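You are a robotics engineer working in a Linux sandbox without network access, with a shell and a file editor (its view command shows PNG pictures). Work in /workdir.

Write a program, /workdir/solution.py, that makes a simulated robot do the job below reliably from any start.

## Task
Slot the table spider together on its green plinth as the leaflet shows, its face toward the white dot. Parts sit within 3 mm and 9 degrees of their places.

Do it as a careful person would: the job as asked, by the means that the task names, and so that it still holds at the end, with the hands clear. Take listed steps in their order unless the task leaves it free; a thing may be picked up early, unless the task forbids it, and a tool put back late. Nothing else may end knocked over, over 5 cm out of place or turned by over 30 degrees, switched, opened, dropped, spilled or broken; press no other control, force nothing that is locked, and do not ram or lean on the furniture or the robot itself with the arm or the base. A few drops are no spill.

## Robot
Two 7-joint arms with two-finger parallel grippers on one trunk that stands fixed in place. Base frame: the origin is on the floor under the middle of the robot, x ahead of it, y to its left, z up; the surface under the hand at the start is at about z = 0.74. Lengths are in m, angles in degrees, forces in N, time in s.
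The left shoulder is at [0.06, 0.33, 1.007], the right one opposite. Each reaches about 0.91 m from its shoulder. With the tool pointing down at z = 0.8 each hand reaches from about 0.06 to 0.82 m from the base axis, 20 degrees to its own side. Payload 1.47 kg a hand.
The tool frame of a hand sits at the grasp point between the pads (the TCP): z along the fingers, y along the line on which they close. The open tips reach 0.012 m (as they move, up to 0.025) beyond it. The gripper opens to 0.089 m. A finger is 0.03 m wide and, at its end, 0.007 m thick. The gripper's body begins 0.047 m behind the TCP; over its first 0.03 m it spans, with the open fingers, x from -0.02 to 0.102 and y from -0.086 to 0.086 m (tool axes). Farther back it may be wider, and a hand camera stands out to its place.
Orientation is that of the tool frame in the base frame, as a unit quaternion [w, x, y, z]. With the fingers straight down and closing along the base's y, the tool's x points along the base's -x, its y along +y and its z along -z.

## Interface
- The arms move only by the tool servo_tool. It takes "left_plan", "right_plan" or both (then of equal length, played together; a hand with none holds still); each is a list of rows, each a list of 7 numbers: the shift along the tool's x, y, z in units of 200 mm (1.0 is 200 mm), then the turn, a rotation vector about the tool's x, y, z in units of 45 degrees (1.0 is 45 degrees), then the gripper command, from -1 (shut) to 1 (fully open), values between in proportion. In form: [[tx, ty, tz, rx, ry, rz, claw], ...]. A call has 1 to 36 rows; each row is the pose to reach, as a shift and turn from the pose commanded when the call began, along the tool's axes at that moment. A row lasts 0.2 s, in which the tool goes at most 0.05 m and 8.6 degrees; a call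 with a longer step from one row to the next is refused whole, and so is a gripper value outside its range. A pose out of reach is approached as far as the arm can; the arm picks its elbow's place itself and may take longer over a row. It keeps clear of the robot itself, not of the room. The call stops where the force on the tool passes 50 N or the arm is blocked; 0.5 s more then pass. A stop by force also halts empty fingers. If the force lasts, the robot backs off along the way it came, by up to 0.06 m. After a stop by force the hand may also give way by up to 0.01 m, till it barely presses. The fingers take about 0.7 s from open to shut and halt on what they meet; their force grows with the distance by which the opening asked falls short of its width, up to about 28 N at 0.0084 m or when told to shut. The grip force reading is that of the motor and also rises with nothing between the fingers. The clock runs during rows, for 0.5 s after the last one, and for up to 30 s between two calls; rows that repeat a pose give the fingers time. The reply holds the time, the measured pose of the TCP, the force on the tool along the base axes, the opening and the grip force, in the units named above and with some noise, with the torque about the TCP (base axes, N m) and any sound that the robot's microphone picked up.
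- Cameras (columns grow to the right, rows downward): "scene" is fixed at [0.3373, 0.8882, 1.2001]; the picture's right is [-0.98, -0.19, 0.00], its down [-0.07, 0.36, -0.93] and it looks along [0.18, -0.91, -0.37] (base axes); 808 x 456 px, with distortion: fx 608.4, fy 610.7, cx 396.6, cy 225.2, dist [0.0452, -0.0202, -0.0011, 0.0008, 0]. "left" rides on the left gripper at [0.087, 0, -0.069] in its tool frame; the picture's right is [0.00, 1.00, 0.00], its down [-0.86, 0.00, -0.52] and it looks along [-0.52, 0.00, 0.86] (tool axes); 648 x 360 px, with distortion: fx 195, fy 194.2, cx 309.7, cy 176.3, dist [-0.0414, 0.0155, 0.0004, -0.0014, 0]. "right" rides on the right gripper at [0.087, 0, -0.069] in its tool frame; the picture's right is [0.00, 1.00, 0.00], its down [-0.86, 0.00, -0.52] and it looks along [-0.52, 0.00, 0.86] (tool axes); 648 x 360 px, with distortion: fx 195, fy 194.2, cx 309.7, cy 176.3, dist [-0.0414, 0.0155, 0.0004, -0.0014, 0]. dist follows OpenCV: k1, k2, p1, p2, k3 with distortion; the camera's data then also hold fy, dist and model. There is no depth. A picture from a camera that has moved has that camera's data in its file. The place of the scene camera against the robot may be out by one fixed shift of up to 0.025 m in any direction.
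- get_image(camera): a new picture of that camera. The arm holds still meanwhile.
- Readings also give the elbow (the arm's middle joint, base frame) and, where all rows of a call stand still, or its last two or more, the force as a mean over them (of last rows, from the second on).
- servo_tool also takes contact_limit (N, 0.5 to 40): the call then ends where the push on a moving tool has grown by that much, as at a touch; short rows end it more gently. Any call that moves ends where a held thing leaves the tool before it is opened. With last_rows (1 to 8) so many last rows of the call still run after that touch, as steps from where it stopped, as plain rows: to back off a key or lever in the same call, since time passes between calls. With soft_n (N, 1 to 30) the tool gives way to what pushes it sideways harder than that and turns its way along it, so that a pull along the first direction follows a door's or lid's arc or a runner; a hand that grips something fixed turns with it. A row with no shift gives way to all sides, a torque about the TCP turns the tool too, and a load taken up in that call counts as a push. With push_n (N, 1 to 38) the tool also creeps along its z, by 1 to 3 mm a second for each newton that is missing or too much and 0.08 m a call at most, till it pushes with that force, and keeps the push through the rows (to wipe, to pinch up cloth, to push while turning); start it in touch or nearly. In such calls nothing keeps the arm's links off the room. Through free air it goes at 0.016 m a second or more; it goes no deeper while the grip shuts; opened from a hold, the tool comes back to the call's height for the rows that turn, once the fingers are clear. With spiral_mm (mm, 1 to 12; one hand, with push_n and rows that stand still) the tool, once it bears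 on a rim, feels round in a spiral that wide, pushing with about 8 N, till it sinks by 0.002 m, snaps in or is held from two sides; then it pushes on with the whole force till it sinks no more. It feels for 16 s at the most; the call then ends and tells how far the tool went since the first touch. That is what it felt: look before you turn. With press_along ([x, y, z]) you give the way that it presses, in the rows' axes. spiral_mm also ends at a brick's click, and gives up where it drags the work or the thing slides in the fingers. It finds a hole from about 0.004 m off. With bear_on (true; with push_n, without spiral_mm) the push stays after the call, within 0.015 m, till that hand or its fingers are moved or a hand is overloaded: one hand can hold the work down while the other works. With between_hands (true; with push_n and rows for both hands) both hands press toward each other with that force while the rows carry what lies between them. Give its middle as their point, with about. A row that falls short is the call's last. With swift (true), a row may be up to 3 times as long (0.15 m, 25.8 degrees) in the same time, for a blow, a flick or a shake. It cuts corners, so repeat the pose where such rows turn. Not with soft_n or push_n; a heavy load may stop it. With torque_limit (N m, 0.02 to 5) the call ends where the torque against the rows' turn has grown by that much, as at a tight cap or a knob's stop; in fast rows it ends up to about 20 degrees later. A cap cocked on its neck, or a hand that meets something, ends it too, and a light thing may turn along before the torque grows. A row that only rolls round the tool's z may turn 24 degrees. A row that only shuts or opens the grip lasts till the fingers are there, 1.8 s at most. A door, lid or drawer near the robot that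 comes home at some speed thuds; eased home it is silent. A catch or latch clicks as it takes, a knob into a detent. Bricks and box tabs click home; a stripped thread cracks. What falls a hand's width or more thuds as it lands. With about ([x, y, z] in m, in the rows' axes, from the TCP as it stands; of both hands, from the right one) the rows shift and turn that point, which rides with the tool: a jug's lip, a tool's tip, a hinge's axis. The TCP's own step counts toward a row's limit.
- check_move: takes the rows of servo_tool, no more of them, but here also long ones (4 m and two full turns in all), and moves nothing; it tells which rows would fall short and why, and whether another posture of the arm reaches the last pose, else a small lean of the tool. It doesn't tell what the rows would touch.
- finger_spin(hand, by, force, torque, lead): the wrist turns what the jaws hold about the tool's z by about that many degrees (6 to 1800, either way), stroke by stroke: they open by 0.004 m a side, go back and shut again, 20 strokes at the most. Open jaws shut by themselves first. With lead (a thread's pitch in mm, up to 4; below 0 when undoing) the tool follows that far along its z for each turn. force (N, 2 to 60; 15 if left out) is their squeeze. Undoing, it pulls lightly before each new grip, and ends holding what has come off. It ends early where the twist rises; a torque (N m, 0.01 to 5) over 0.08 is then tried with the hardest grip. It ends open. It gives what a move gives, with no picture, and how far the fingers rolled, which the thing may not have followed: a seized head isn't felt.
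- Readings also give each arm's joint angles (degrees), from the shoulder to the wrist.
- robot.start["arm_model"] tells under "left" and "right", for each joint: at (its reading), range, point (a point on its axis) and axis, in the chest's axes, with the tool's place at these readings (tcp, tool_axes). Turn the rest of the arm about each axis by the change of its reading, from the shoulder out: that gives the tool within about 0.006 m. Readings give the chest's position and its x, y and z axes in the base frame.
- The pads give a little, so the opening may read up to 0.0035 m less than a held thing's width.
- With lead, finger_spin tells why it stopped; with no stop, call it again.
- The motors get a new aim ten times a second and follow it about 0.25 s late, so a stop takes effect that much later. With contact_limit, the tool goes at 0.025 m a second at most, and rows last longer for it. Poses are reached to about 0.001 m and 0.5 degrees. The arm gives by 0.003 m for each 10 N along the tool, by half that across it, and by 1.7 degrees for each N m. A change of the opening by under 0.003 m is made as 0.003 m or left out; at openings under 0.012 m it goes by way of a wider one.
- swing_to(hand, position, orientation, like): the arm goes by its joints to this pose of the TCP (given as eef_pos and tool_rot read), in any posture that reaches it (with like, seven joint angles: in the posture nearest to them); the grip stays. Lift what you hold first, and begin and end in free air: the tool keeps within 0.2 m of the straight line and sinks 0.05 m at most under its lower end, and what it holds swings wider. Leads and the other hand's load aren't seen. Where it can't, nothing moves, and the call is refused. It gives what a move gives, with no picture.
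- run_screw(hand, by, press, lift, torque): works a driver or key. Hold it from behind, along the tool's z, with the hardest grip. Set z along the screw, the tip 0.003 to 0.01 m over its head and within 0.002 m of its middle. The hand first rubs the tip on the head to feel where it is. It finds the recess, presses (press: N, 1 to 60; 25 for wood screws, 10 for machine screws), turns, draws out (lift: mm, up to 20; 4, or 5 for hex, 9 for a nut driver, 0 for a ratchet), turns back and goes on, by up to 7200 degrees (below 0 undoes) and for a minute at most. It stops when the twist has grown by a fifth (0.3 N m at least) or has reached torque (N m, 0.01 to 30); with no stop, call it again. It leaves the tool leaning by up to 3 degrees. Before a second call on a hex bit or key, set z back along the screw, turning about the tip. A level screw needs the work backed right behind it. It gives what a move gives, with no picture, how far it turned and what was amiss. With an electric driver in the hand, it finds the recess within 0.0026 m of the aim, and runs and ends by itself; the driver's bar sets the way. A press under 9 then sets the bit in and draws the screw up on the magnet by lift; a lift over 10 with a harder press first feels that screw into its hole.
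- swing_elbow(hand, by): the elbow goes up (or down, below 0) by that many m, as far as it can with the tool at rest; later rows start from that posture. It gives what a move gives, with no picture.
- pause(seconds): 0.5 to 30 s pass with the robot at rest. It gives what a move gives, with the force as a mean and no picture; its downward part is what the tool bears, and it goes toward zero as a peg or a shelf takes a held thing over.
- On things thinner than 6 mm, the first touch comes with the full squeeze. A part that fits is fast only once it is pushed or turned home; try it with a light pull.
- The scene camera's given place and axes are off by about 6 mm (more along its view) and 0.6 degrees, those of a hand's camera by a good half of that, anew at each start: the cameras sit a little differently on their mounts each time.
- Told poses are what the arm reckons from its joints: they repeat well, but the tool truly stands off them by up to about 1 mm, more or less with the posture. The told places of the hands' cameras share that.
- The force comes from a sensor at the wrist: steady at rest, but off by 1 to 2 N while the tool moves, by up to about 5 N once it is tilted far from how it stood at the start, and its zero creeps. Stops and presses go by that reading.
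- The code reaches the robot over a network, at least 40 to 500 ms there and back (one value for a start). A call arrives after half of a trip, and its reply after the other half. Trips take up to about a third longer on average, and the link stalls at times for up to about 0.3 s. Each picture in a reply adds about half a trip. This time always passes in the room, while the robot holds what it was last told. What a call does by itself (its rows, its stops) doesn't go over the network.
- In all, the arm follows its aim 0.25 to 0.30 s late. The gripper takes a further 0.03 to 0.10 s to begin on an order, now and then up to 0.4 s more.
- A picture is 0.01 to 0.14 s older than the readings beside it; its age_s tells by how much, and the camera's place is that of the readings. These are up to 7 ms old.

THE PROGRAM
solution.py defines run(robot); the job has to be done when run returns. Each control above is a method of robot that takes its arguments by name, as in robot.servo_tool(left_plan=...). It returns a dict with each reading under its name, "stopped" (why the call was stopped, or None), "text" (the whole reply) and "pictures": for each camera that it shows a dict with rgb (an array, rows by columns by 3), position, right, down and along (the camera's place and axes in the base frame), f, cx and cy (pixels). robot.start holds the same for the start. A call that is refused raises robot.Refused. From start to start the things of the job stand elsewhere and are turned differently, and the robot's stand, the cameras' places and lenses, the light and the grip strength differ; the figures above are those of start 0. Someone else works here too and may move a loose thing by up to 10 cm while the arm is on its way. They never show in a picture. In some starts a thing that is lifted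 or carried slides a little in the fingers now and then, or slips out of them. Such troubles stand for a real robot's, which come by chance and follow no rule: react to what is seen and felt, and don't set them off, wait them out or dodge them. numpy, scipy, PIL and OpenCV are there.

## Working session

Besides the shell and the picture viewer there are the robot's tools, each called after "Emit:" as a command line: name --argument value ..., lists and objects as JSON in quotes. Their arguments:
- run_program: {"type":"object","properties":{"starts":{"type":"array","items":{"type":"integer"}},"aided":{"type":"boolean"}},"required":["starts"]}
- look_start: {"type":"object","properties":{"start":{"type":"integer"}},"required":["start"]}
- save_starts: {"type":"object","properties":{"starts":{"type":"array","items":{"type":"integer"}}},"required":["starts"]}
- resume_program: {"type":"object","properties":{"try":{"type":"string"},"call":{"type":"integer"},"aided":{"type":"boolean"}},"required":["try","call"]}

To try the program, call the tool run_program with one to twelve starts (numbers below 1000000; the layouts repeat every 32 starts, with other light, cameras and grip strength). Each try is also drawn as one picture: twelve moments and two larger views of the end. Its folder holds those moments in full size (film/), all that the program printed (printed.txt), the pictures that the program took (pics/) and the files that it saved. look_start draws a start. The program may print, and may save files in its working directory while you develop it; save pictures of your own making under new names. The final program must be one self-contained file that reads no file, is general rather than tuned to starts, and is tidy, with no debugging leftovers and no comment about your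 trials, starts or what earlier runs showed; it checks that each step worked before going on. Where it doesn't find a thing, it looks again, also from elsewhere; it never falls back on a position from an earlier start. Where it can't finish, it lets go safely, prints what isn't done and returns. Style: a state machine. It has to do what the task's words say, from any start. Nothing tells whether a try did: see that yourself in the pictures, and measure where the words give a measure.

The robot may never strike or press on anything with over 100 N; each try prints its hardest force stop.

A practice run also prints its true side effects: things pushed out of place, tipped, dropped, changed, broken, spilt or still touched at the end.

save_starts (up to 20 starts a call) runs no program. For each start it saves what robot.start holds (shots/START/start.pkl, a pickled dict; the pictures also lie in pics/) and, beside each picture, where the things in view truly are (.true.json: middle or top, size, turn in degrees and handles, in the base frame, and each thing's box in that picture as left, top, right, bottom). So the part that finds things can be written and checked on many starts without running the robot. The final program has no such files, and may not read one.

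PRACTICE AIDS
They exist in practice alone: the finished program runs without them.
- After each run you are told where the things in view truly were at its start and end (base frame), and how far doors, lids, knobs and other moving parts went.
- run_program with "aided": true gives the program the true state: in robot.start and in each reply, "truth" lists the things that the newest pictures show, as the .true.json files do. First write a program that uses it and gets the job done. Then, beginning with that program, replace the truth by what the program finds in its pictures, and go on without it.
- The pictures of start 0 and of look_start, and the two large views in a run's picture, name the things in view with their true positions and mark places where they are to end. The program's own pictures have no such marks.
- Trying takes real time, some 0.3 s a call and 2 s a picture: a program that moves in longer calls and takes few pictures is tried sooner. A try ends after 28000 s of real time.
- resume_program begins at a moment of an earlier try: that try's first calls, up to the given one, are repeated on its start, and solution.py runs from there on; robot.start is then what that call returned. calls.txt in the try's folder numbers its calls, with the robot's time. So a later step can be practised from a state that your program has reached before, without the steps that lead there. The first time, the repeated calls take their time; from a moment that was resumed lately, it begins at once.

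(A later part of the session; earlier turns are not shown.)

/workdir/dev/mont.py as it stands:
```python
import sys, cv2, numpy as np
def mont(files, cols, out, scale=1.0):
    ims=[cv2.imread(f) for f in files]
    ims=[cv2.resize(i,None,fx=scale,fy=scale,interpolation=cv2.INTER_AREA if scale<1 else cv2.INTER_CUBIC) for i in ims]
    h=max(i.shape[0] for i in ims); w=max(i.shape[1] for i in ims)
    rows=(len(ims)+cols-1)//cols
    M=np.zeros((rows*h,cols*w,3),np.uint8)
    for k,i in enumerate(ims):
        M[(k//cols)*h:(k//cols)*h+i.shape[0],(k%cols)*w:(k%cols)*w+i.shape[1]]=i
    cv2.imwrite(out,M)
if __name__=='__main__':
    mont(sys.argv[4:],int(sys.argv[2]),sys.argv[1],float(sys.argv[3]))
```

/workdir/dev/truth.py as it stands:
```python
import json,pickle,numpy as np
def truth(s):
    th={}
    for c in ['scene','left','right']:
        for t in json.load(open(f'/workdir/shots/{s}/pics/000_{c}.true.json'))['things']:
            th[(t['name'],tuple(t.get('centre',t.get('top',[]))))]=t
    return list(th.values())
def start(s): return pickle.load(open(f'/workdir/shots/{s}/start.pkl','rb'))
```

```bash
cd /workdir; python3 - <<'E'
import cv2
im=cv2.imread('shots/0/pics/000_scene.png')
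cv2.imwrite('dev/a.png',cv2.resize(im[70:300,40:320],None,fx=5,fy=5,interpolation=cv2.INTER_CUBIC))
E
cd dev; python3 - <<'E'
from truth import *
d=start(0)
p=d['pictures']['scene']
import cv2
def ray(p,u,v):
    K=np.array([[p['f'],0,p['cx']],[0,p['fy'],p['cy']],[0,0,1]])
    x,y=cv2.undistortPoints(np.array([[[u,v]]],float),K,p['dist'])[0,0]
    return p['right']*x+p['down']*y+p['along']
for u,v in [(147,287),(302,211)]:
    r=ray(p,u,v); print(p['position']+r*(0.74-p['position'][2])/r[2])
E
```

```text
[0.90590452 0.09293314 0.74      ]
[ 0.77764077 -0.29489462  0.74      ]
```

View /workdir/dev/a.png

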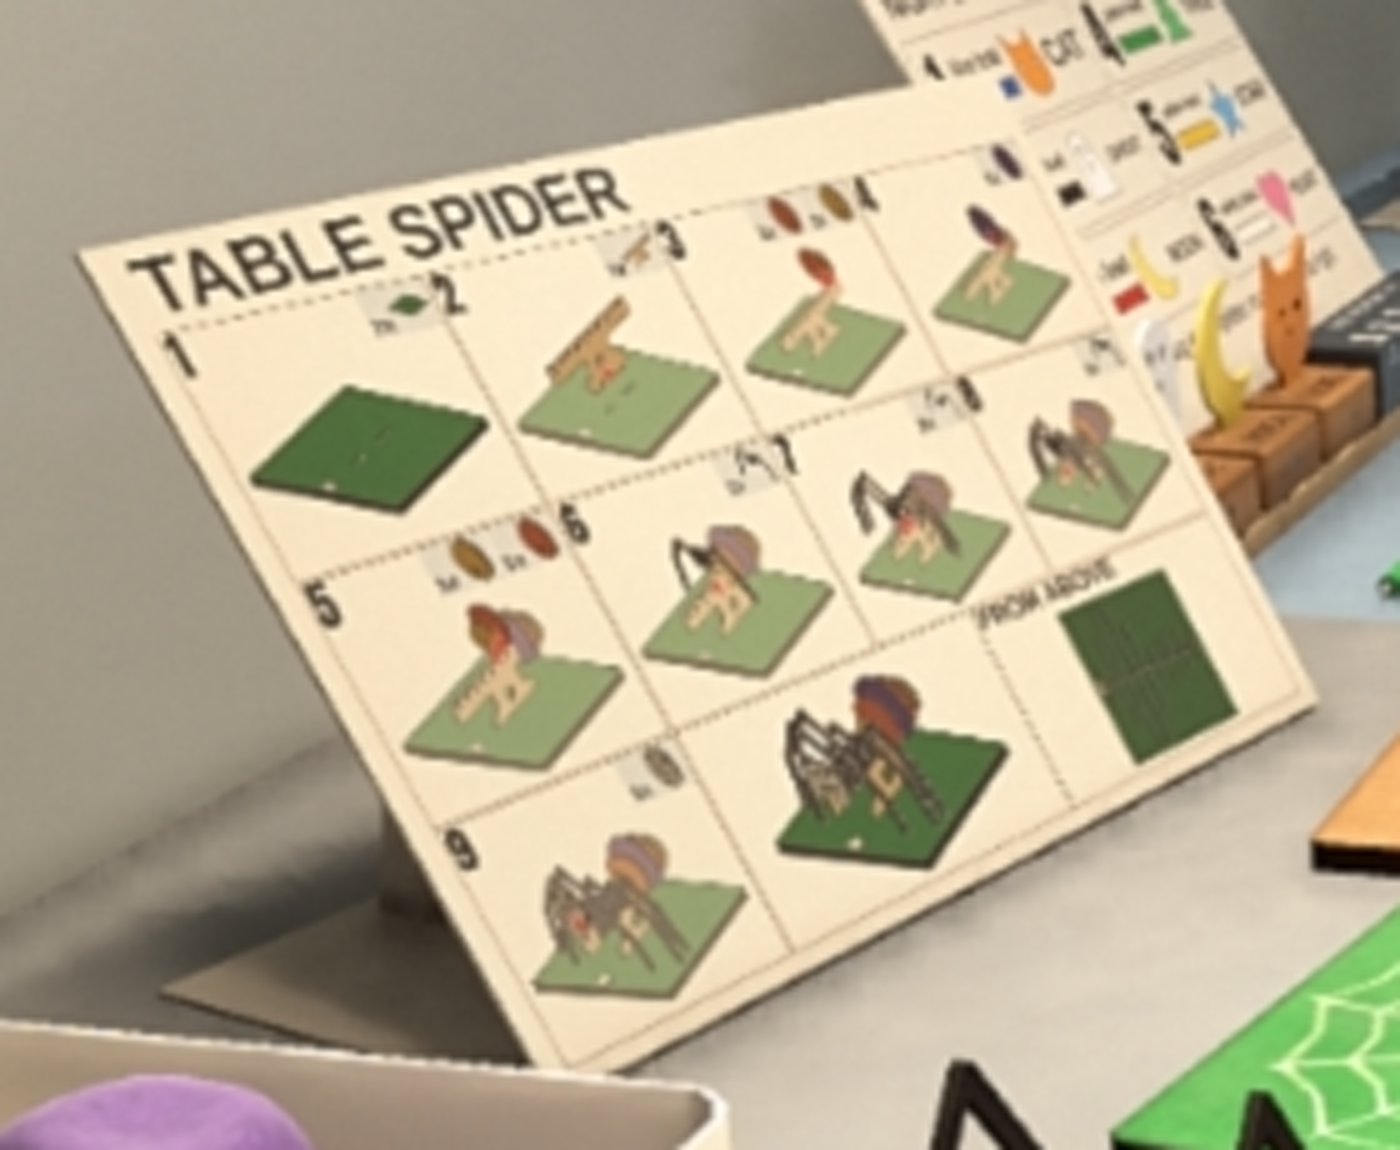

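```bash
cd /workdir; cat > dev/base.py <<'E'
import numpy as np, cv2, pickle
from scipy.spatial.transform import Rotation as Rot

def quat_R(q):
    return Rot.from_quat([q[1],q[2],q[3],q[0]]).as_matrix()
def R_quat(R):
    q=Rot.from_matrix(R).as_quat(); return [float(q[3]),float(q[0]),float(q[1]),float(q[2])]
def Rz(d): return Rot.from_euler('z',d,degrees=True).as_matrix()
def Ry(d): return Rot.from_euler('y',d,degrees=True).as_matrix()
def Rx(d): return Rot.from_euler('x',d,degrees=True).as_matrix()
DOWN=np.diag([-1.,1.,-1.])
CAM_P=np.array([0.087,0,-0.069])
CAM_R=np.array([[0,1,0],[-0.8555,0,-0.5178],[-0.5178,0,0.8555]]).T
class Bot:
    def __init__(s,robot):
        s.r=robot; s.last=robot.start; s.grip={'left':1.,'right':1.}; s.n=0; s.log=[]
    def pose(s,h):
        return np.array(s.last[h+'_eef_pos']),quat_R(s.last[h+'_tool_rot'])
    def call(s,name,**k):
        r=getattr(s.r,name)(**k)
        if 'left_eef_pos' in r: s.last=r
        return r
    def move(s,h,p=None,R=None,grip=None,step=0.04,turn=8.,hold=0,**k):
        p0,R0=s.pose(h)
        p=p0 if p is None else np.array(p,float); R=R0 if R is None else R
        if grip is not None: s.grip[h]=grip
        d=R0.T@(p-p0); w=np.degrees(Rot.from_matrix(R0.T@R).as_rotvec())
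        n=int(max(1,np.ceil(np.linalg.norm(d)/step),np.ceil(np.linalg.norm(w)/turn)))
        if n+hold>36:
            f=0.5
            s.move(h,p0+f*(p-p0),R0@Rot.from_rotvec(np.radians(w*f)).as_matrix(),step=step,turn=turn,**k)
            return s.move(h,p,R,step=step,turn=turn,hold=hold,**k)
        rows=[[*(d*i/n/0.2),*(w*i/n/45),s.grip[h]] for i in range(1,n+1)]
        rows+= [rows[-1]]*hold
        r=s.call('servo_tool',**{h+'_plan':[[float(x) for x in row] for row in rows]},**k)
        p1,R1=s.pose(h)
        print('move',h,np.round(p,4),'err',np.round((p1-p)*1000,1),np.round(np.degrees(Rot.from_matrix(R1@R.T).as_rotvec()),2),'F',r[h+'_force'],'gap',r[h+'_finger_gap'],'stop',r['stopped'],'t',r['clock'],'j',r[h+'_joint angles'])
        return r
    def look(s,cam,tag=''):
        r=s.call('get_image',camera=cam)
        p=dict(r['pictures'][cam]); p['reading']={k:v for k,v in r.items() if k not in('pictures','arm_model')}; p['tag']=tag; p['cam']=cam
        s.log.append(p)
        return p
    def dump(s):
        pickle.dump(s.log,open('views.pkl','wb'))
def cam_pose(pos,along,down_hint):
    z=np.array(along,float); z/=np.linalg.norm(z)
    y=np.array(down_hint,float); y=y-z*(y@z); y/=np.linalg.norm(y)
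    x=np.cross(y,z)
    R=np.array([x,y,z]).T@CAM_R.T
    R=Rot.from_matrix(R).as_matrix()
    return np.array(pos)-R@CAM_P,R
E
cat > dev/ex1.py <<'E'
def run(robot):
    b=Bot(robot)
    b.move('left',[0.42,0.35,1.08])
    r=b.look('right'); print(r['reading']['text'])
    # leaflet: camera upside down, so that the fingers stay on the upper side
    c=np.array([0.92,-0.127,0.865]); n=np.array([-0.95*0.82,0.31*0.82,0.57]); u=np.array([0.31,0.95,0]); up=np.cross(u,n)*-1
    if up[2]<0: up=-up
    for k,(du,dv,dist) in enumerate([(0,0,0.30),(0,0.03,0.22)]):
        p,R=cam_pose(c+u*du+up*dv+n*dist,-n,-up)
        r=b.move('right',p,R); print(list(r['pictures'].keys()))
        b.look('right','leaf')
    b.look('scene')
    b.dump()
E
cat dev/base.py dev/ex1.py > solution.py
```

```text
(no output)
```

Emit:
run_program --starts '[0]' --aided true

```text
start 0: the program ran to its end; ended at 8 s after 7 calls; force stops 0; side effects: none; picture: runs/004_start0/film.png
truly, at the start (base frame, m): web plinth middle [0.589, 0.013, 0.747], turned -11.0 degrees; spider spine middle [0.666, -0.266, 0.78], turned -90.0 degrees; spider face middle [0.491, -0.272, 0.771], turned -90.0 degrees; short leg pair middle [0.473, 0.342, 0.786], turned -91.0 degrees; long leg pair middle [0.607, 0.299, 0.799], turned -91.0 degrees; long leg pair middle [0.687, 0.297, 0.799], turned -91.0 degrees; short leg pair middle [0.536, 0.26, 0.786], turned -91.0 degrees; small body disc middle [0.492, -0.352, 0.765], turned -90.0 degrees; medium body disc middle [0.491, -0.187, 0.773], turned -90.0 degrees; large body disc middle [0.571, -0.262, 0.78], turned -90.0 degrees; medium body disc middle [0.572, -0.357, 0.773], turned -90.0 degrees; small body disc middle [0.57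, -0.177, 0.765], turned -90.0 degrees; leg rack middle [0.587, 0.299, 0.746], turned -91.0 degrees; disc rack middle [0.591, -0.267, 0.746], turned -90.0 degrees
truly, at the end (base frame, m): web plinth middle [0.589, 0.013, 0.747], turned -11.0 degrees; spider spine middle [0.666, -0.266, 0.78], turned -90.0 degrees; spider face middle [0.491, -0.272, 0.771], turned -90.0 degrees; short leg pair middle [0.473, 0.342, 0.786], turned -91.0 degrees; long leg pair middle [0.607, 0.299, 0.799], turned -91.0 degrees; long leg pair middle [0.687, 0.297, 0.799], turned -91.0 degrees; short leg pair middle [0.536, 0.26, 0.786], turned -91.0 degrees; small body disc middle [0.492, -0.352, 0.765], turned -90.0 degrees; medium body disc middle [0.491, -0.187, 0.773], turned -90.0 degrees; large body disc middle [0.571, -0.262, 0.78], turned -90.0 degrees; medium body disc middle [0.572, -0.357, 0.773], turned -90.0 degrees; small body disc middle [0.57, -0.177, 0.765], turned -90.0 degrees; disc rack middle [0.591, -0.267, 0.746], turned -90.0 degrees; leg rack middle [0.587, 0.299, 0.746], turned -91.0 degrees; spider leaflet middle [0.94, -0.13, 0.873], turned -106.0 degrees
move left [0.42 0.35 1.08] err [-0.4  0.1 -0.4] [-0.11 -0.   -0.  ] F [0.1, -0.1, 0.0] gap 0.0888 stop None t 1.7 j [69.4, -43.5, -48.8, 118.7, -31.2, 92.9, -151.9]
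taken
move right [ 0.7465 -0.0704  0.9448] err [-196.    -0.9   71.5] [ 61.93  -9.79 -66.1 ] F [-0.1, 0.7, -0.7] gap 0.0888 stop None t 5.2 j [4.2, 53.9, 78.2, 75.4, -86.3, 128.4, -175.4]
[]
move right [ 0.8251 -0.096   0.9238] err [-275.8   24.6   92.8] [ 61.98  -9.89 -65.97] F [-0.3, 0.5, -0.5] gap 0.0888 stop None t 6.5 j [4.1, 53.8, 78.2, 75.6, -86.1, 128.4, -175.3]
[]
```

```bash
cd /workdir; cat > dev/ex1.py <<'E'
def run(robot):
    b=Bot(robot)
    b.move('left',[0.42,0.35,1.08])
    c=np.array([0.94,-0.13,0.873]); a=np.radians(-106); u=-np.array([np.cos(a),np.sin(a),0]); h=np.array([-u[1],u[0],0])
    tl=np.radians(30); n=h*np.cos(tl)+np.array([0,0,np.sin(tl)]); up=-h*np.sin(tl)+np.array([0,0,np.cos(tl)])
    print(u,h,n,up)
    def view(du,dv,dist,lean=0):
        al=-n*np.cos(np.radians(lean))+up*np.sin(np.radians(lean))
        p,R=cam_pose(c+u*du+up*dv+n*dist,al,up)
        r=b.move('right',p,R,contact_limit=None) if False else b.move('right',p,R)
        b.look('right','leaf')
    view(0,0.0,0.30)
    view(0,0.0,0.2)
    b.look('scene')
    for dv in (0.10,0.03,-0.02):
        for du in (0.12,0,-0.12):
            view(du,dv,0.155)
    b.dump()
E
cat dev/base.py dev/ex1.py > solution.py
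```

```text
(no output)
```

Emit:
run_program --starts '[0]' --aided true

```text
start 0: the program ran to its end; ended at 24 s after 24 calls; force stops 0; side effects: none; picture: runs/005_start0/film.png
truly, at the start (base frame, m): web plinth middle [0.589, 0.013, 0.747], turned -11.0 degrees; spider spine middle [0.666, -0.266, 0.78], turned -90.0 degrees; spider face middle [0.491, -0.272, 0.771], turned -90.0 degrees; short leg pair middle [0.473, 0.342, 0.786], turned -91.0 degrees; long leg pair middle [0.607, 0.299, 0.799], turned -91.0 degrees; long leg pair middle [0.687, 0.297, 0.799], turned -91.0 degrees; short leg pair middle [0.536, 0.26, 0.786], turned -91.0 degrees; small body disc middle [0.492, -0.352, 0.765], turned -90.0 degrees; medium body disc middle [0.491, -0.187, 0.773], turned -90.0 degrees; large body disc middle [0.571, -0.262, 0.78], turned -90.0 degrees; medium body disc middle [0.572, -0.357, 0.773], turned -90.0 degrees; small body disc middle [0.57, -0.177, 0.765], turned -90.0 degrees; leg rack middle [0.587, 0.299, 0.746], turned -91.0 degrees; disc rack middle [0.591, -0.267, 0.746], turned -90.0 degrees
truly, at the end (base frame, m): web plinth middle [0.589, 0.013, 0.747], turned -11.0 degrees; spider spine middle [0.666, -0.266, 0.78], turned -90.0 degrees; spider face middle [0.491, -0.272, 0.771], turned -90.0 degrees; short leg pair middle [0.473, 0.342, 0.786], turned -91.0 degrees; long leg pair middle [0.607, 0.299, 0.799], turned -91.0 degrees; long leg pair middle [0.687, 0.297, 0.799], turned -91.0 degrees; short leg pair middle [0.536, 0.26, 0.786], turned -91.0 degrees; small body disc middle [0.492, -0.352, 0.765], turned -90.0 degrees; medium body disc middle [0.491, -0.187, 0.773], turned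 -90.0 degrees; large body disc middle [0.571, -0.262, 0.78], turned -90.0 degrees; medium body disc middle [0.572, -0.357, 0.773], turned -90.0 degrees; small body disc middle [0.57, -0.177, 0.765], turned -90.0 degrees; spider leaflet middle [0.94, -0.13, 0.873], turned -106.0 degrees; green round plug middle [0.808, -0.474, 0.746], turned 180.0 degrees; green flat plug middle [0.768, -0.474, 0.745], turned -180.0 degrees; red round plug middle [0.73, -0.474, 0.746], turned 180.0 degrees
move left [0.42 0.35 1.08] err [ 0.   0.1 -0.9] [-0.23 -0.    0.  ] F [0.0, 0.0, 0.0] gap 0.0888 stop None t 1.5 j [69.4, -43.6, -48.9, 118.7, -31.2, 92.8, -151.9]
[ 0.27563736  0.9612617  -0.        ] [-0.9612617   0.27563736  0.        ] [-0.83247705  0.23870895  0.5       ] [ 0.48063085 -0.13781868  0.8660254 ]
move right [ 0.7955 -0.0886  1.0045] err [-0.  -0.2 -0.2] [-0.11  0.06 -0.17] F [-0.1, 0.1, -0.3] gap 0.0888 stop None t 4.9 j [26.3, 51.0, -8.1, 45.1, -12.7, 62.0, -137.6]
move right [ 0.8787 -0.1124  0.9545] err [-62.2  17.4  39. ] [ 0.09 -0.08 -0.11] F [0.1, -0.2, -0.3] gap 0.0888 stop None t 7.2 j [23.6, 64.5, -7.7, 22.6, -10.9, 70.0, -140.6]
move right [ 0.9973 -0.0216  1.0186] err [-180.8  -73.5  -25.4] [ 0.09 -0.08 -0.11] F [0.1, -0.4, -0.4] gap 0.0888 stop None t 9.0 j [23.5, 64.6, -7.7, 22.6, -10.9, 70.0, -140.6]
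move right [ 0.9643 -0.137   1.0186] err [-147.8   41.9  -25.4] [ 0.09 -0.08 -0.11] F [0.0, -0.2, -0.4] gap 0.0888 stop None t 10.4 j [23.5, 64.6, -7.7, 22.6, -10.9, 70.0, -140.6]
move right [ 0.9312 -0.2523  1.0186] err [-113.   153.2  -25.5] [ 0.09 -0.08  0.35] F [-0.1, 0.1, -0.6] gap 0.0888 stop None t 12.0 j [22.9, 66.8, -7.9, 18.6, -10.1, 71.5, -141.9]
move right [ 0.9637 -0.012   0.958 ] err [-145.7  -85.6   34.1] [ 0.06 -0.08  0.46] F [-0.2, -0.3, -0.3] gap 0.0888 stop None t 13.6 j [23.0, 66.8, -7.9, 18.6, -10.2, 71.5, -141.7]
move right [ 0.9306 -0.1273  0.958 ] err [-111.2   28.2   33.2] [ 0.06 -0.08  0.46] F [-0.1, -0.1, -0.5] gap 0.0888 stop None t 15.2 j [23.2, 64.8, -8.2, 22.6, -10.1, 69.5, -141.6]
move right [ 0.8976 -0.2427  0.958 ] err [-69.2 124.6  27. ] [ 0.09 -0.08  0.35] F [-0.1, 0.1, -0.4] gap 0.0888 stop None t 17.5 j [21.3, 66.1, -8.0, 21.2, -9.5, 69.0, -143.2]
move right [ 0.9397 -0.0051  0.9147] err [-110.9 -112.3   66.8] [-0.05 -0.06  0.44] F [0.3, 0.0, -0.6] gap 0.0888 stop None t 19.8 j [21.3, 66.8, -8.2, 20.5, -9.3, 69.1, -143.2]
move right [ 0.9066 -0.1204  0.9147] err [-76.7   2.5  66.3] [ 0.07 -0.19  0.36] F [-0.1, -0.2, -0.7] gap 0.0888 stop None t 21.2 j [21.4, 66.2, -8.3, 22.0, -9.2, 68.2, -143.2]
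move right [ 0.8735 -0.2358  0.9147] err [-0.   2.  -0.1] [ 0.58 -0.04 -0.12] F [-0.1, 0.4, -0.4] gap 0.0888 stop None t 23.2 j [11.2, 69.7, -6.8, 26.7, -6.4, 57.6, -151.3]
```

```bash
cd /workdir; ls runs/005_start0 runs/005_start0/pics; cat runs/005_start0/calls.txt | cut -c1-200 | head -8; python3 - <<'E'
import pickle,cv2
V=pickle.load(open('runs/005_start0/views.pkl','rb'))
im=V[-1]['rgb'][::-1,::-1,::-1]
cv2.imwrite('dev/a.png',cv2.resize(im,None,fx=3,fy=3,interpolation=cv2.INTER_CUBIC))
E
```

```text
runs/005_start0:
calls.txt
film
film.png
pics
printed.txt
solution.py
views.pkl

runs/005_start0/pics:
000_left.json
000_left.png
000_right.json
000_right.png
000_scene.json
000_scene.png
003_right.json
003_right.png
006_right.json
006_right.png
007_scene.json
007_scene.png
009_right.json
009_right.png
011_right.json
011_right.png
013_right.json
013_right.png
016_right.json
016_right.png
018_right.json
018_right.png
020_right.json
020_right.png
023_right.json
023_right.png
025_right.json
025_right.png
027_right.json
027_right.png
1 1.5 s servo_tool
2 4.9 s servo_tool
3 5.2 s get_image
4 7.2 s servo_tool
5 7.5 s get_image
6 7.9 s get_image
7 9.0 s servo_tool
8 9.3 s get_image
```

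View /workdir/dev/a.png

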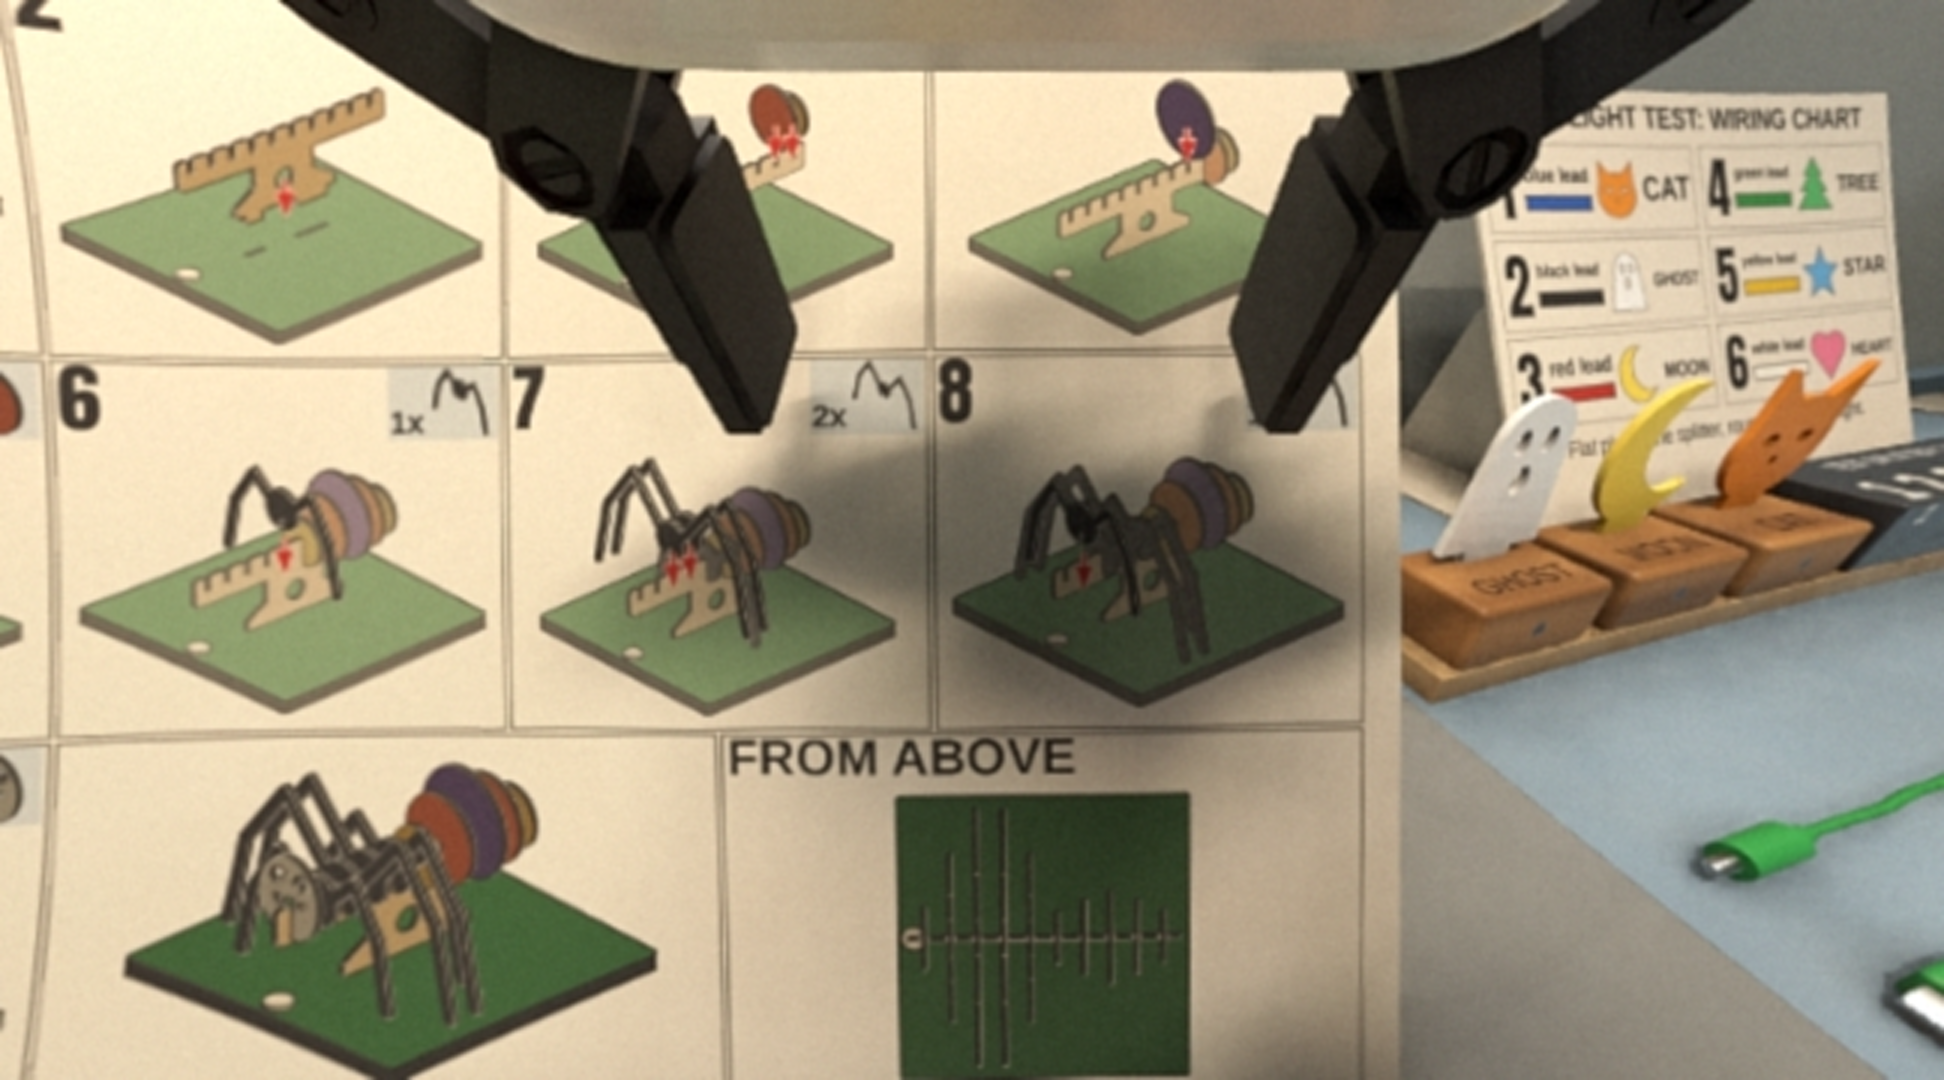

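View /workdir/runs/005_start0/film.png

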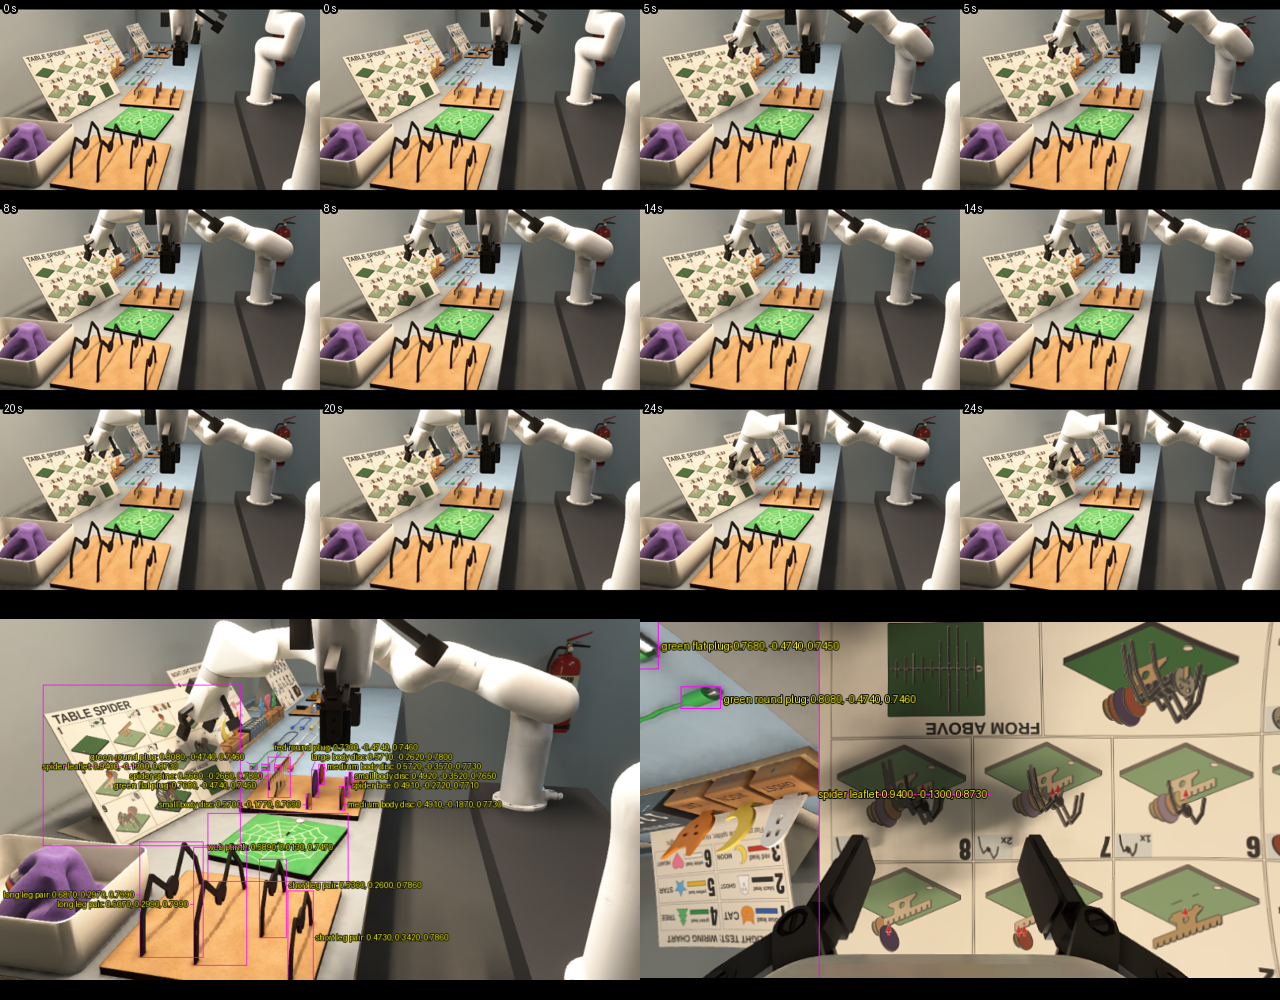

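```bash
cd /workdir/dev; cat > kin0.py <<'E'
from truth import *
from scipy.spatial.transform import Rotation as Rot
np.set_printoptions(precision=4,suppress=True,linewidth=160)
for s in (0,1):
  d=start(s)
  for h in ('left','right'):
    m=d['arm_model'][h]; P=np.array(m['point']); A=np.array(m['axis']); q=np.radians(m['at'])
    # zero configuration
    T=np.eye(4); P0=[];A0=[]
    for i in range(7):
        P0.append(T[:3,:3]@P[i]+T[:3,3]); A0.append(T[:3,:3]@A[i])
        R=Rot.from_rotvec(-q[i]*A[i]/np.linalg.norm(A[i])).as_matrix(); E=np.eye(4); E[:3,:3]=R; E[:3,3]=P[i]-R@P[i]; T=T@E
    print(h); print(np.c_[np.array(P0),np.array(A0)]); print(T[:3,:3]@m['tcp']+T[:3,3], T[:3,:3]@np.array(m['tool_axes']).T)
E
python3 kin0.py
python3 - <<'E'
import cv2,numpy as np
from truth import *
ims=[]
for s in range(32):
    d=start(s); p=d['pictures']['scene']
    im=p['rgb'][:,:,::-1]
    ims.append(im)
import mont
mont.mont([f'/workdir/shots/{s}/pics/000_scene.png' for s in range(14,32)],3,'m1.png',0.8)
E
```

```text
left
[[ 0.06    0.33    0.      0.      0.     -1.    ]
 [ 0.06    0.33    0.     -0.      1.      0.    ]
 [ 0.0601  0.33    0.293  -0.     -0.     -1.    ]
 [ 0.1125  0.33    0.293  -0.      1.     -0.    ]
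 [ 0.035   0.33    0.6355  0.      0.0001 -1.    ]
 [ 0.035   0.33    0.6355 -0.      1.      0.    ]
 [-0.041   0.33    0.7326 -0.0001  0.     -1.    ]]
[-0.041   0.3299  0.8824] [[-1.      0.0001  0.0001]
 [-0.0001 -1.     -0.    ]
 [ 0.0001 -0.      1.    ]]
right
[[ 0.06   -0.33    0.      0.      0.      1.    ]
 [ 0.06   -0.33    0.     -0.0001  1.      0.    ]
 [ 0.06   -0.33    0.293  -0.0001  0.      1.    ]
 [ 0.1124 -0.33    0.293  -0.0001  1.      0.    ]
 [ 0.0349 -0.33    0.6355 -0.0001 -0.0001  1.    ]
 [ 0.0349 -0.33    0.6355 -0.0001  1.      0.0001]
 [-0.0412 -0.3301  0.7325 -0.0001 -0.      1.    ]]
[-0.0412 -0.3301  0.8823] [[-1.      0.0001 -0.0001]
 [-0.0001 -1.     -0.    ]
 [-0.0001 -0.      1.    ]]
left
[[ 0.06    0.33    0.      0.      0.     -1.    ]
 [ 0.06    0.33    0.      0.0001  1.      0.    ]
 [ 0.06    0.33    0.293  -0.0001  0.0001 -1.    ]
 [ 0.1126  0.3299  0.293   0.0001  1.      0.    ]
 [ 0.0351  0.3299  0.6355 -0.      0.     -1.    ]
 [ 0.0351  0.3299  0.6355  0.0002  1.      0.0001]
 [-0.0408  0.3299  0.7325  0.      0.     -1.    ]]
[-0.0408  0.3299  0.8823] [[-1.     -0.0002 -0.    ]
 [ 0.0002 -1.     -0.    ]
 [-0.     -0.      1.    ]]
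right
[[ 0.06   -0.33    0.      0.      0.      1.    ]
 [ 0.06   -0.33    0.     -0.0001  1.      0.    ]
 [ 0.06   -0.33    0.293   0.0001 -0.      1.    ]
 [ 0.1125 -0.33    0.293  -0.0001  1.     -0.    ]
 [ 0.0351 -0.33    0.6355  0.0001 -0.0001  1.    ]
 [ 0.0351 -0.33    0.6355 -0.0001  1.     -0.    ]
 [-0.0409 -0.33    0.7325 -0.      0.      1.    ]]
[-0.0409 -0.33    0.8823] [[-1.      0.0001 -0.    ]
 [-0.0001 -1.      0.    ]
 [-0.      0.      1.    ]]
```

View /workdir/dev/m1.png

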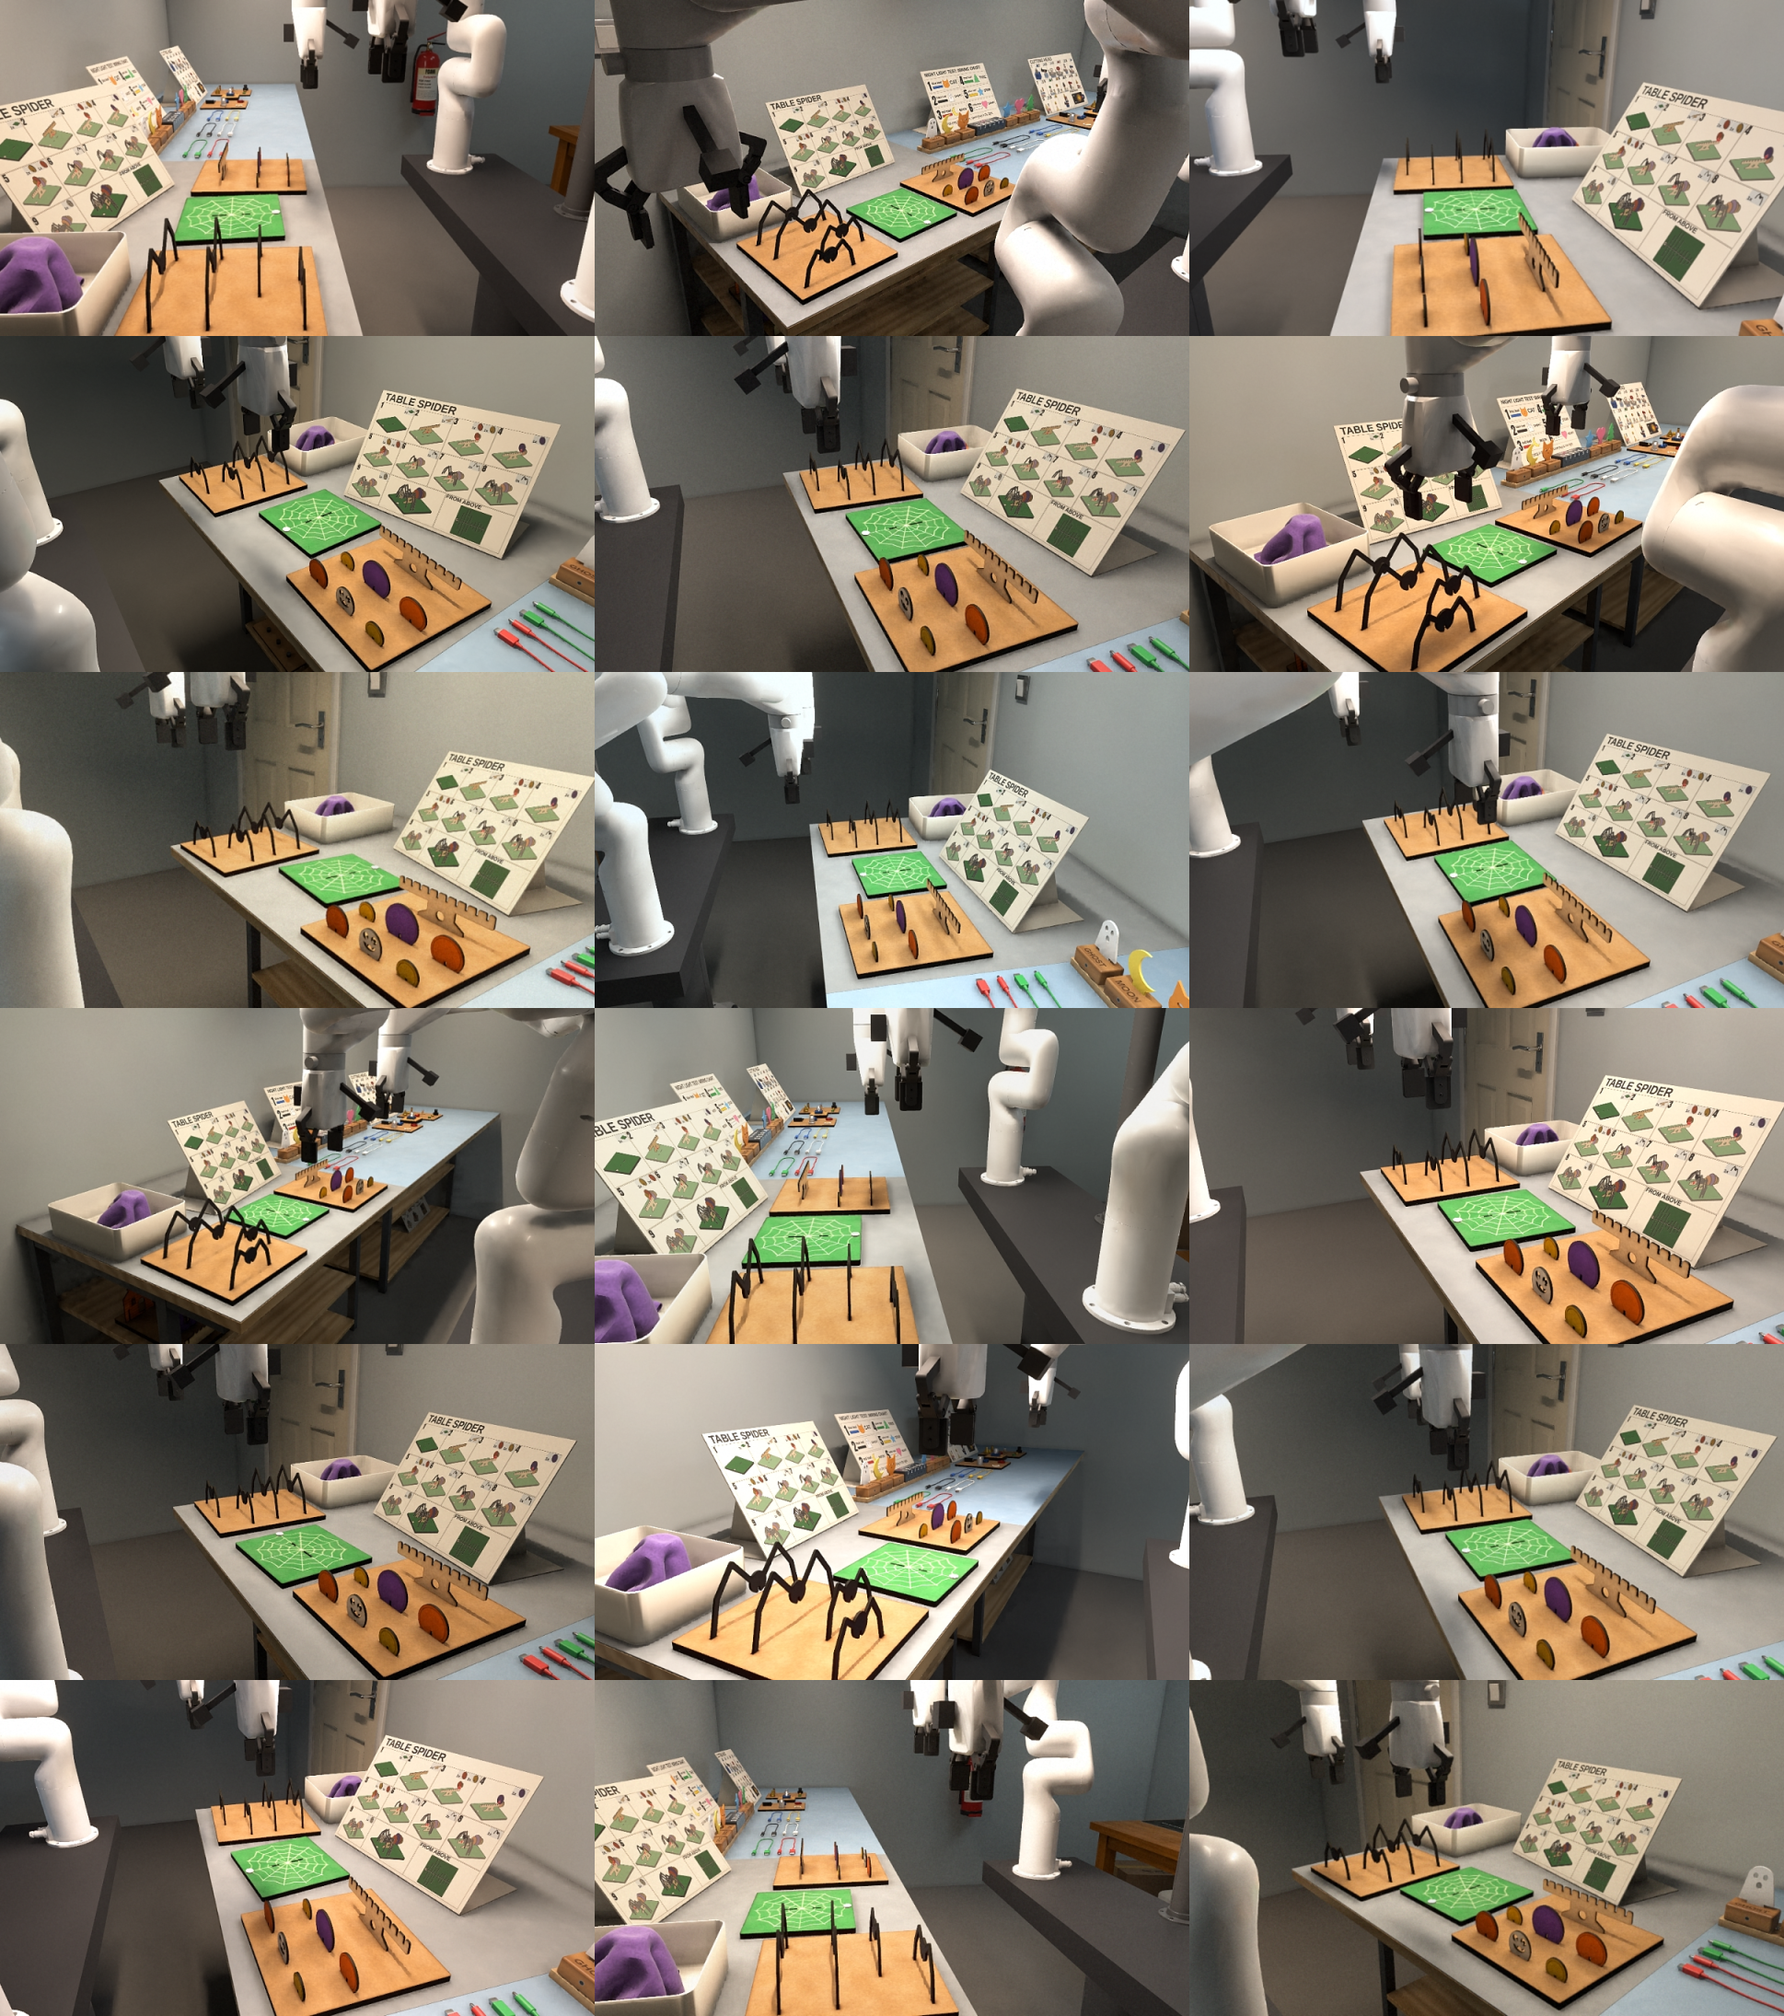

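```bash
cd /workdir; cat > dev/ex2.py <<'E'
def run(robot):
    b=Bot(robot)
    T={}
    for t in robot.start['truth']: T.setdefault(t['name'],[]).append(t)
    print(robot.start['truth'][0])
    pl=np.array(T['web plinth'][0]['centre']); sp=np.array(T['spider spine'][0]['centre']); syaw=T['spider spine'][0]['yaw']
    b.move('left',[0.42,0.35,1.05])
    # plinth from above
    for hgt,lean in ((0.26,0),(0.17,5),(0.15,31)):
        al=Ry(-lean)@[0,0,-1.]
        p,R=cam_pose(pl+[0,0,0.008]-al*hgt,al,[1,0,0]); b.move('right',p,R); b.look('right','plinth')
    b.move('right',[0.5,-0.1,0.95],DOWN)
    # disc rack from the front
    for y in (-0.17,-0.255,-0.34):
        b.move('right',[0.42,y,0.86],Rz(-8)@Ry(-25)@DOWN)
        b.move('right',[0.44,y,0.84]); b.look('right','discs')
    b.move('right',[0.5,-0.255,0.9])
    b.move('right',[0.6,-0.255,0.85]); b.look('right','spine')
    b.move('right',[0.6,-0.255,0.92])
    # legs from the front
    for y in (0.33,0.25):
        b.move('left',[0.40,y,0.9],Rz(8)@Ry(-25)@DOWN); b.look('left','legs')
    b.move('left',[0.50,0.29,0.93]); b.look('left','legs')
    b.move('left',[0.40,0.29,1.0],Rz(0)@DOWN)
    # pick the spine
    R=Rz(syaw)@DOWN
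    b.move('right',sp+[0,0,0.12],R,grip=-0.3); b.look('right','over')
    b.move('right',sp+[0,0,0.036]); b.look('right','at')
    b.move('right',grip=-1,hold=4); b.look('right','shut'); b.look('scene','shut')
    b.move('right',sp+[0,0,0.06],step=0.005)
    b.move('right',sp+[0,0,0.2]); b.look('right','held')
    b.move('right',[0.62,0.0,1.0]); b.look('right','held')
    for d in (0.25,0.19,0.15):
        al=Ry(-70)@[0,0,-1.]
        p,R=cam_pose(np.array([0.62,0,0.96])-al*d,al,[0,0,1]); b.move('left',p,R); b.look('left','held spine')
    b.look('scene')
    b.dump()
E
cat dev/base.py dev/ex2.py > solution.py
```

```text
(no output)
```

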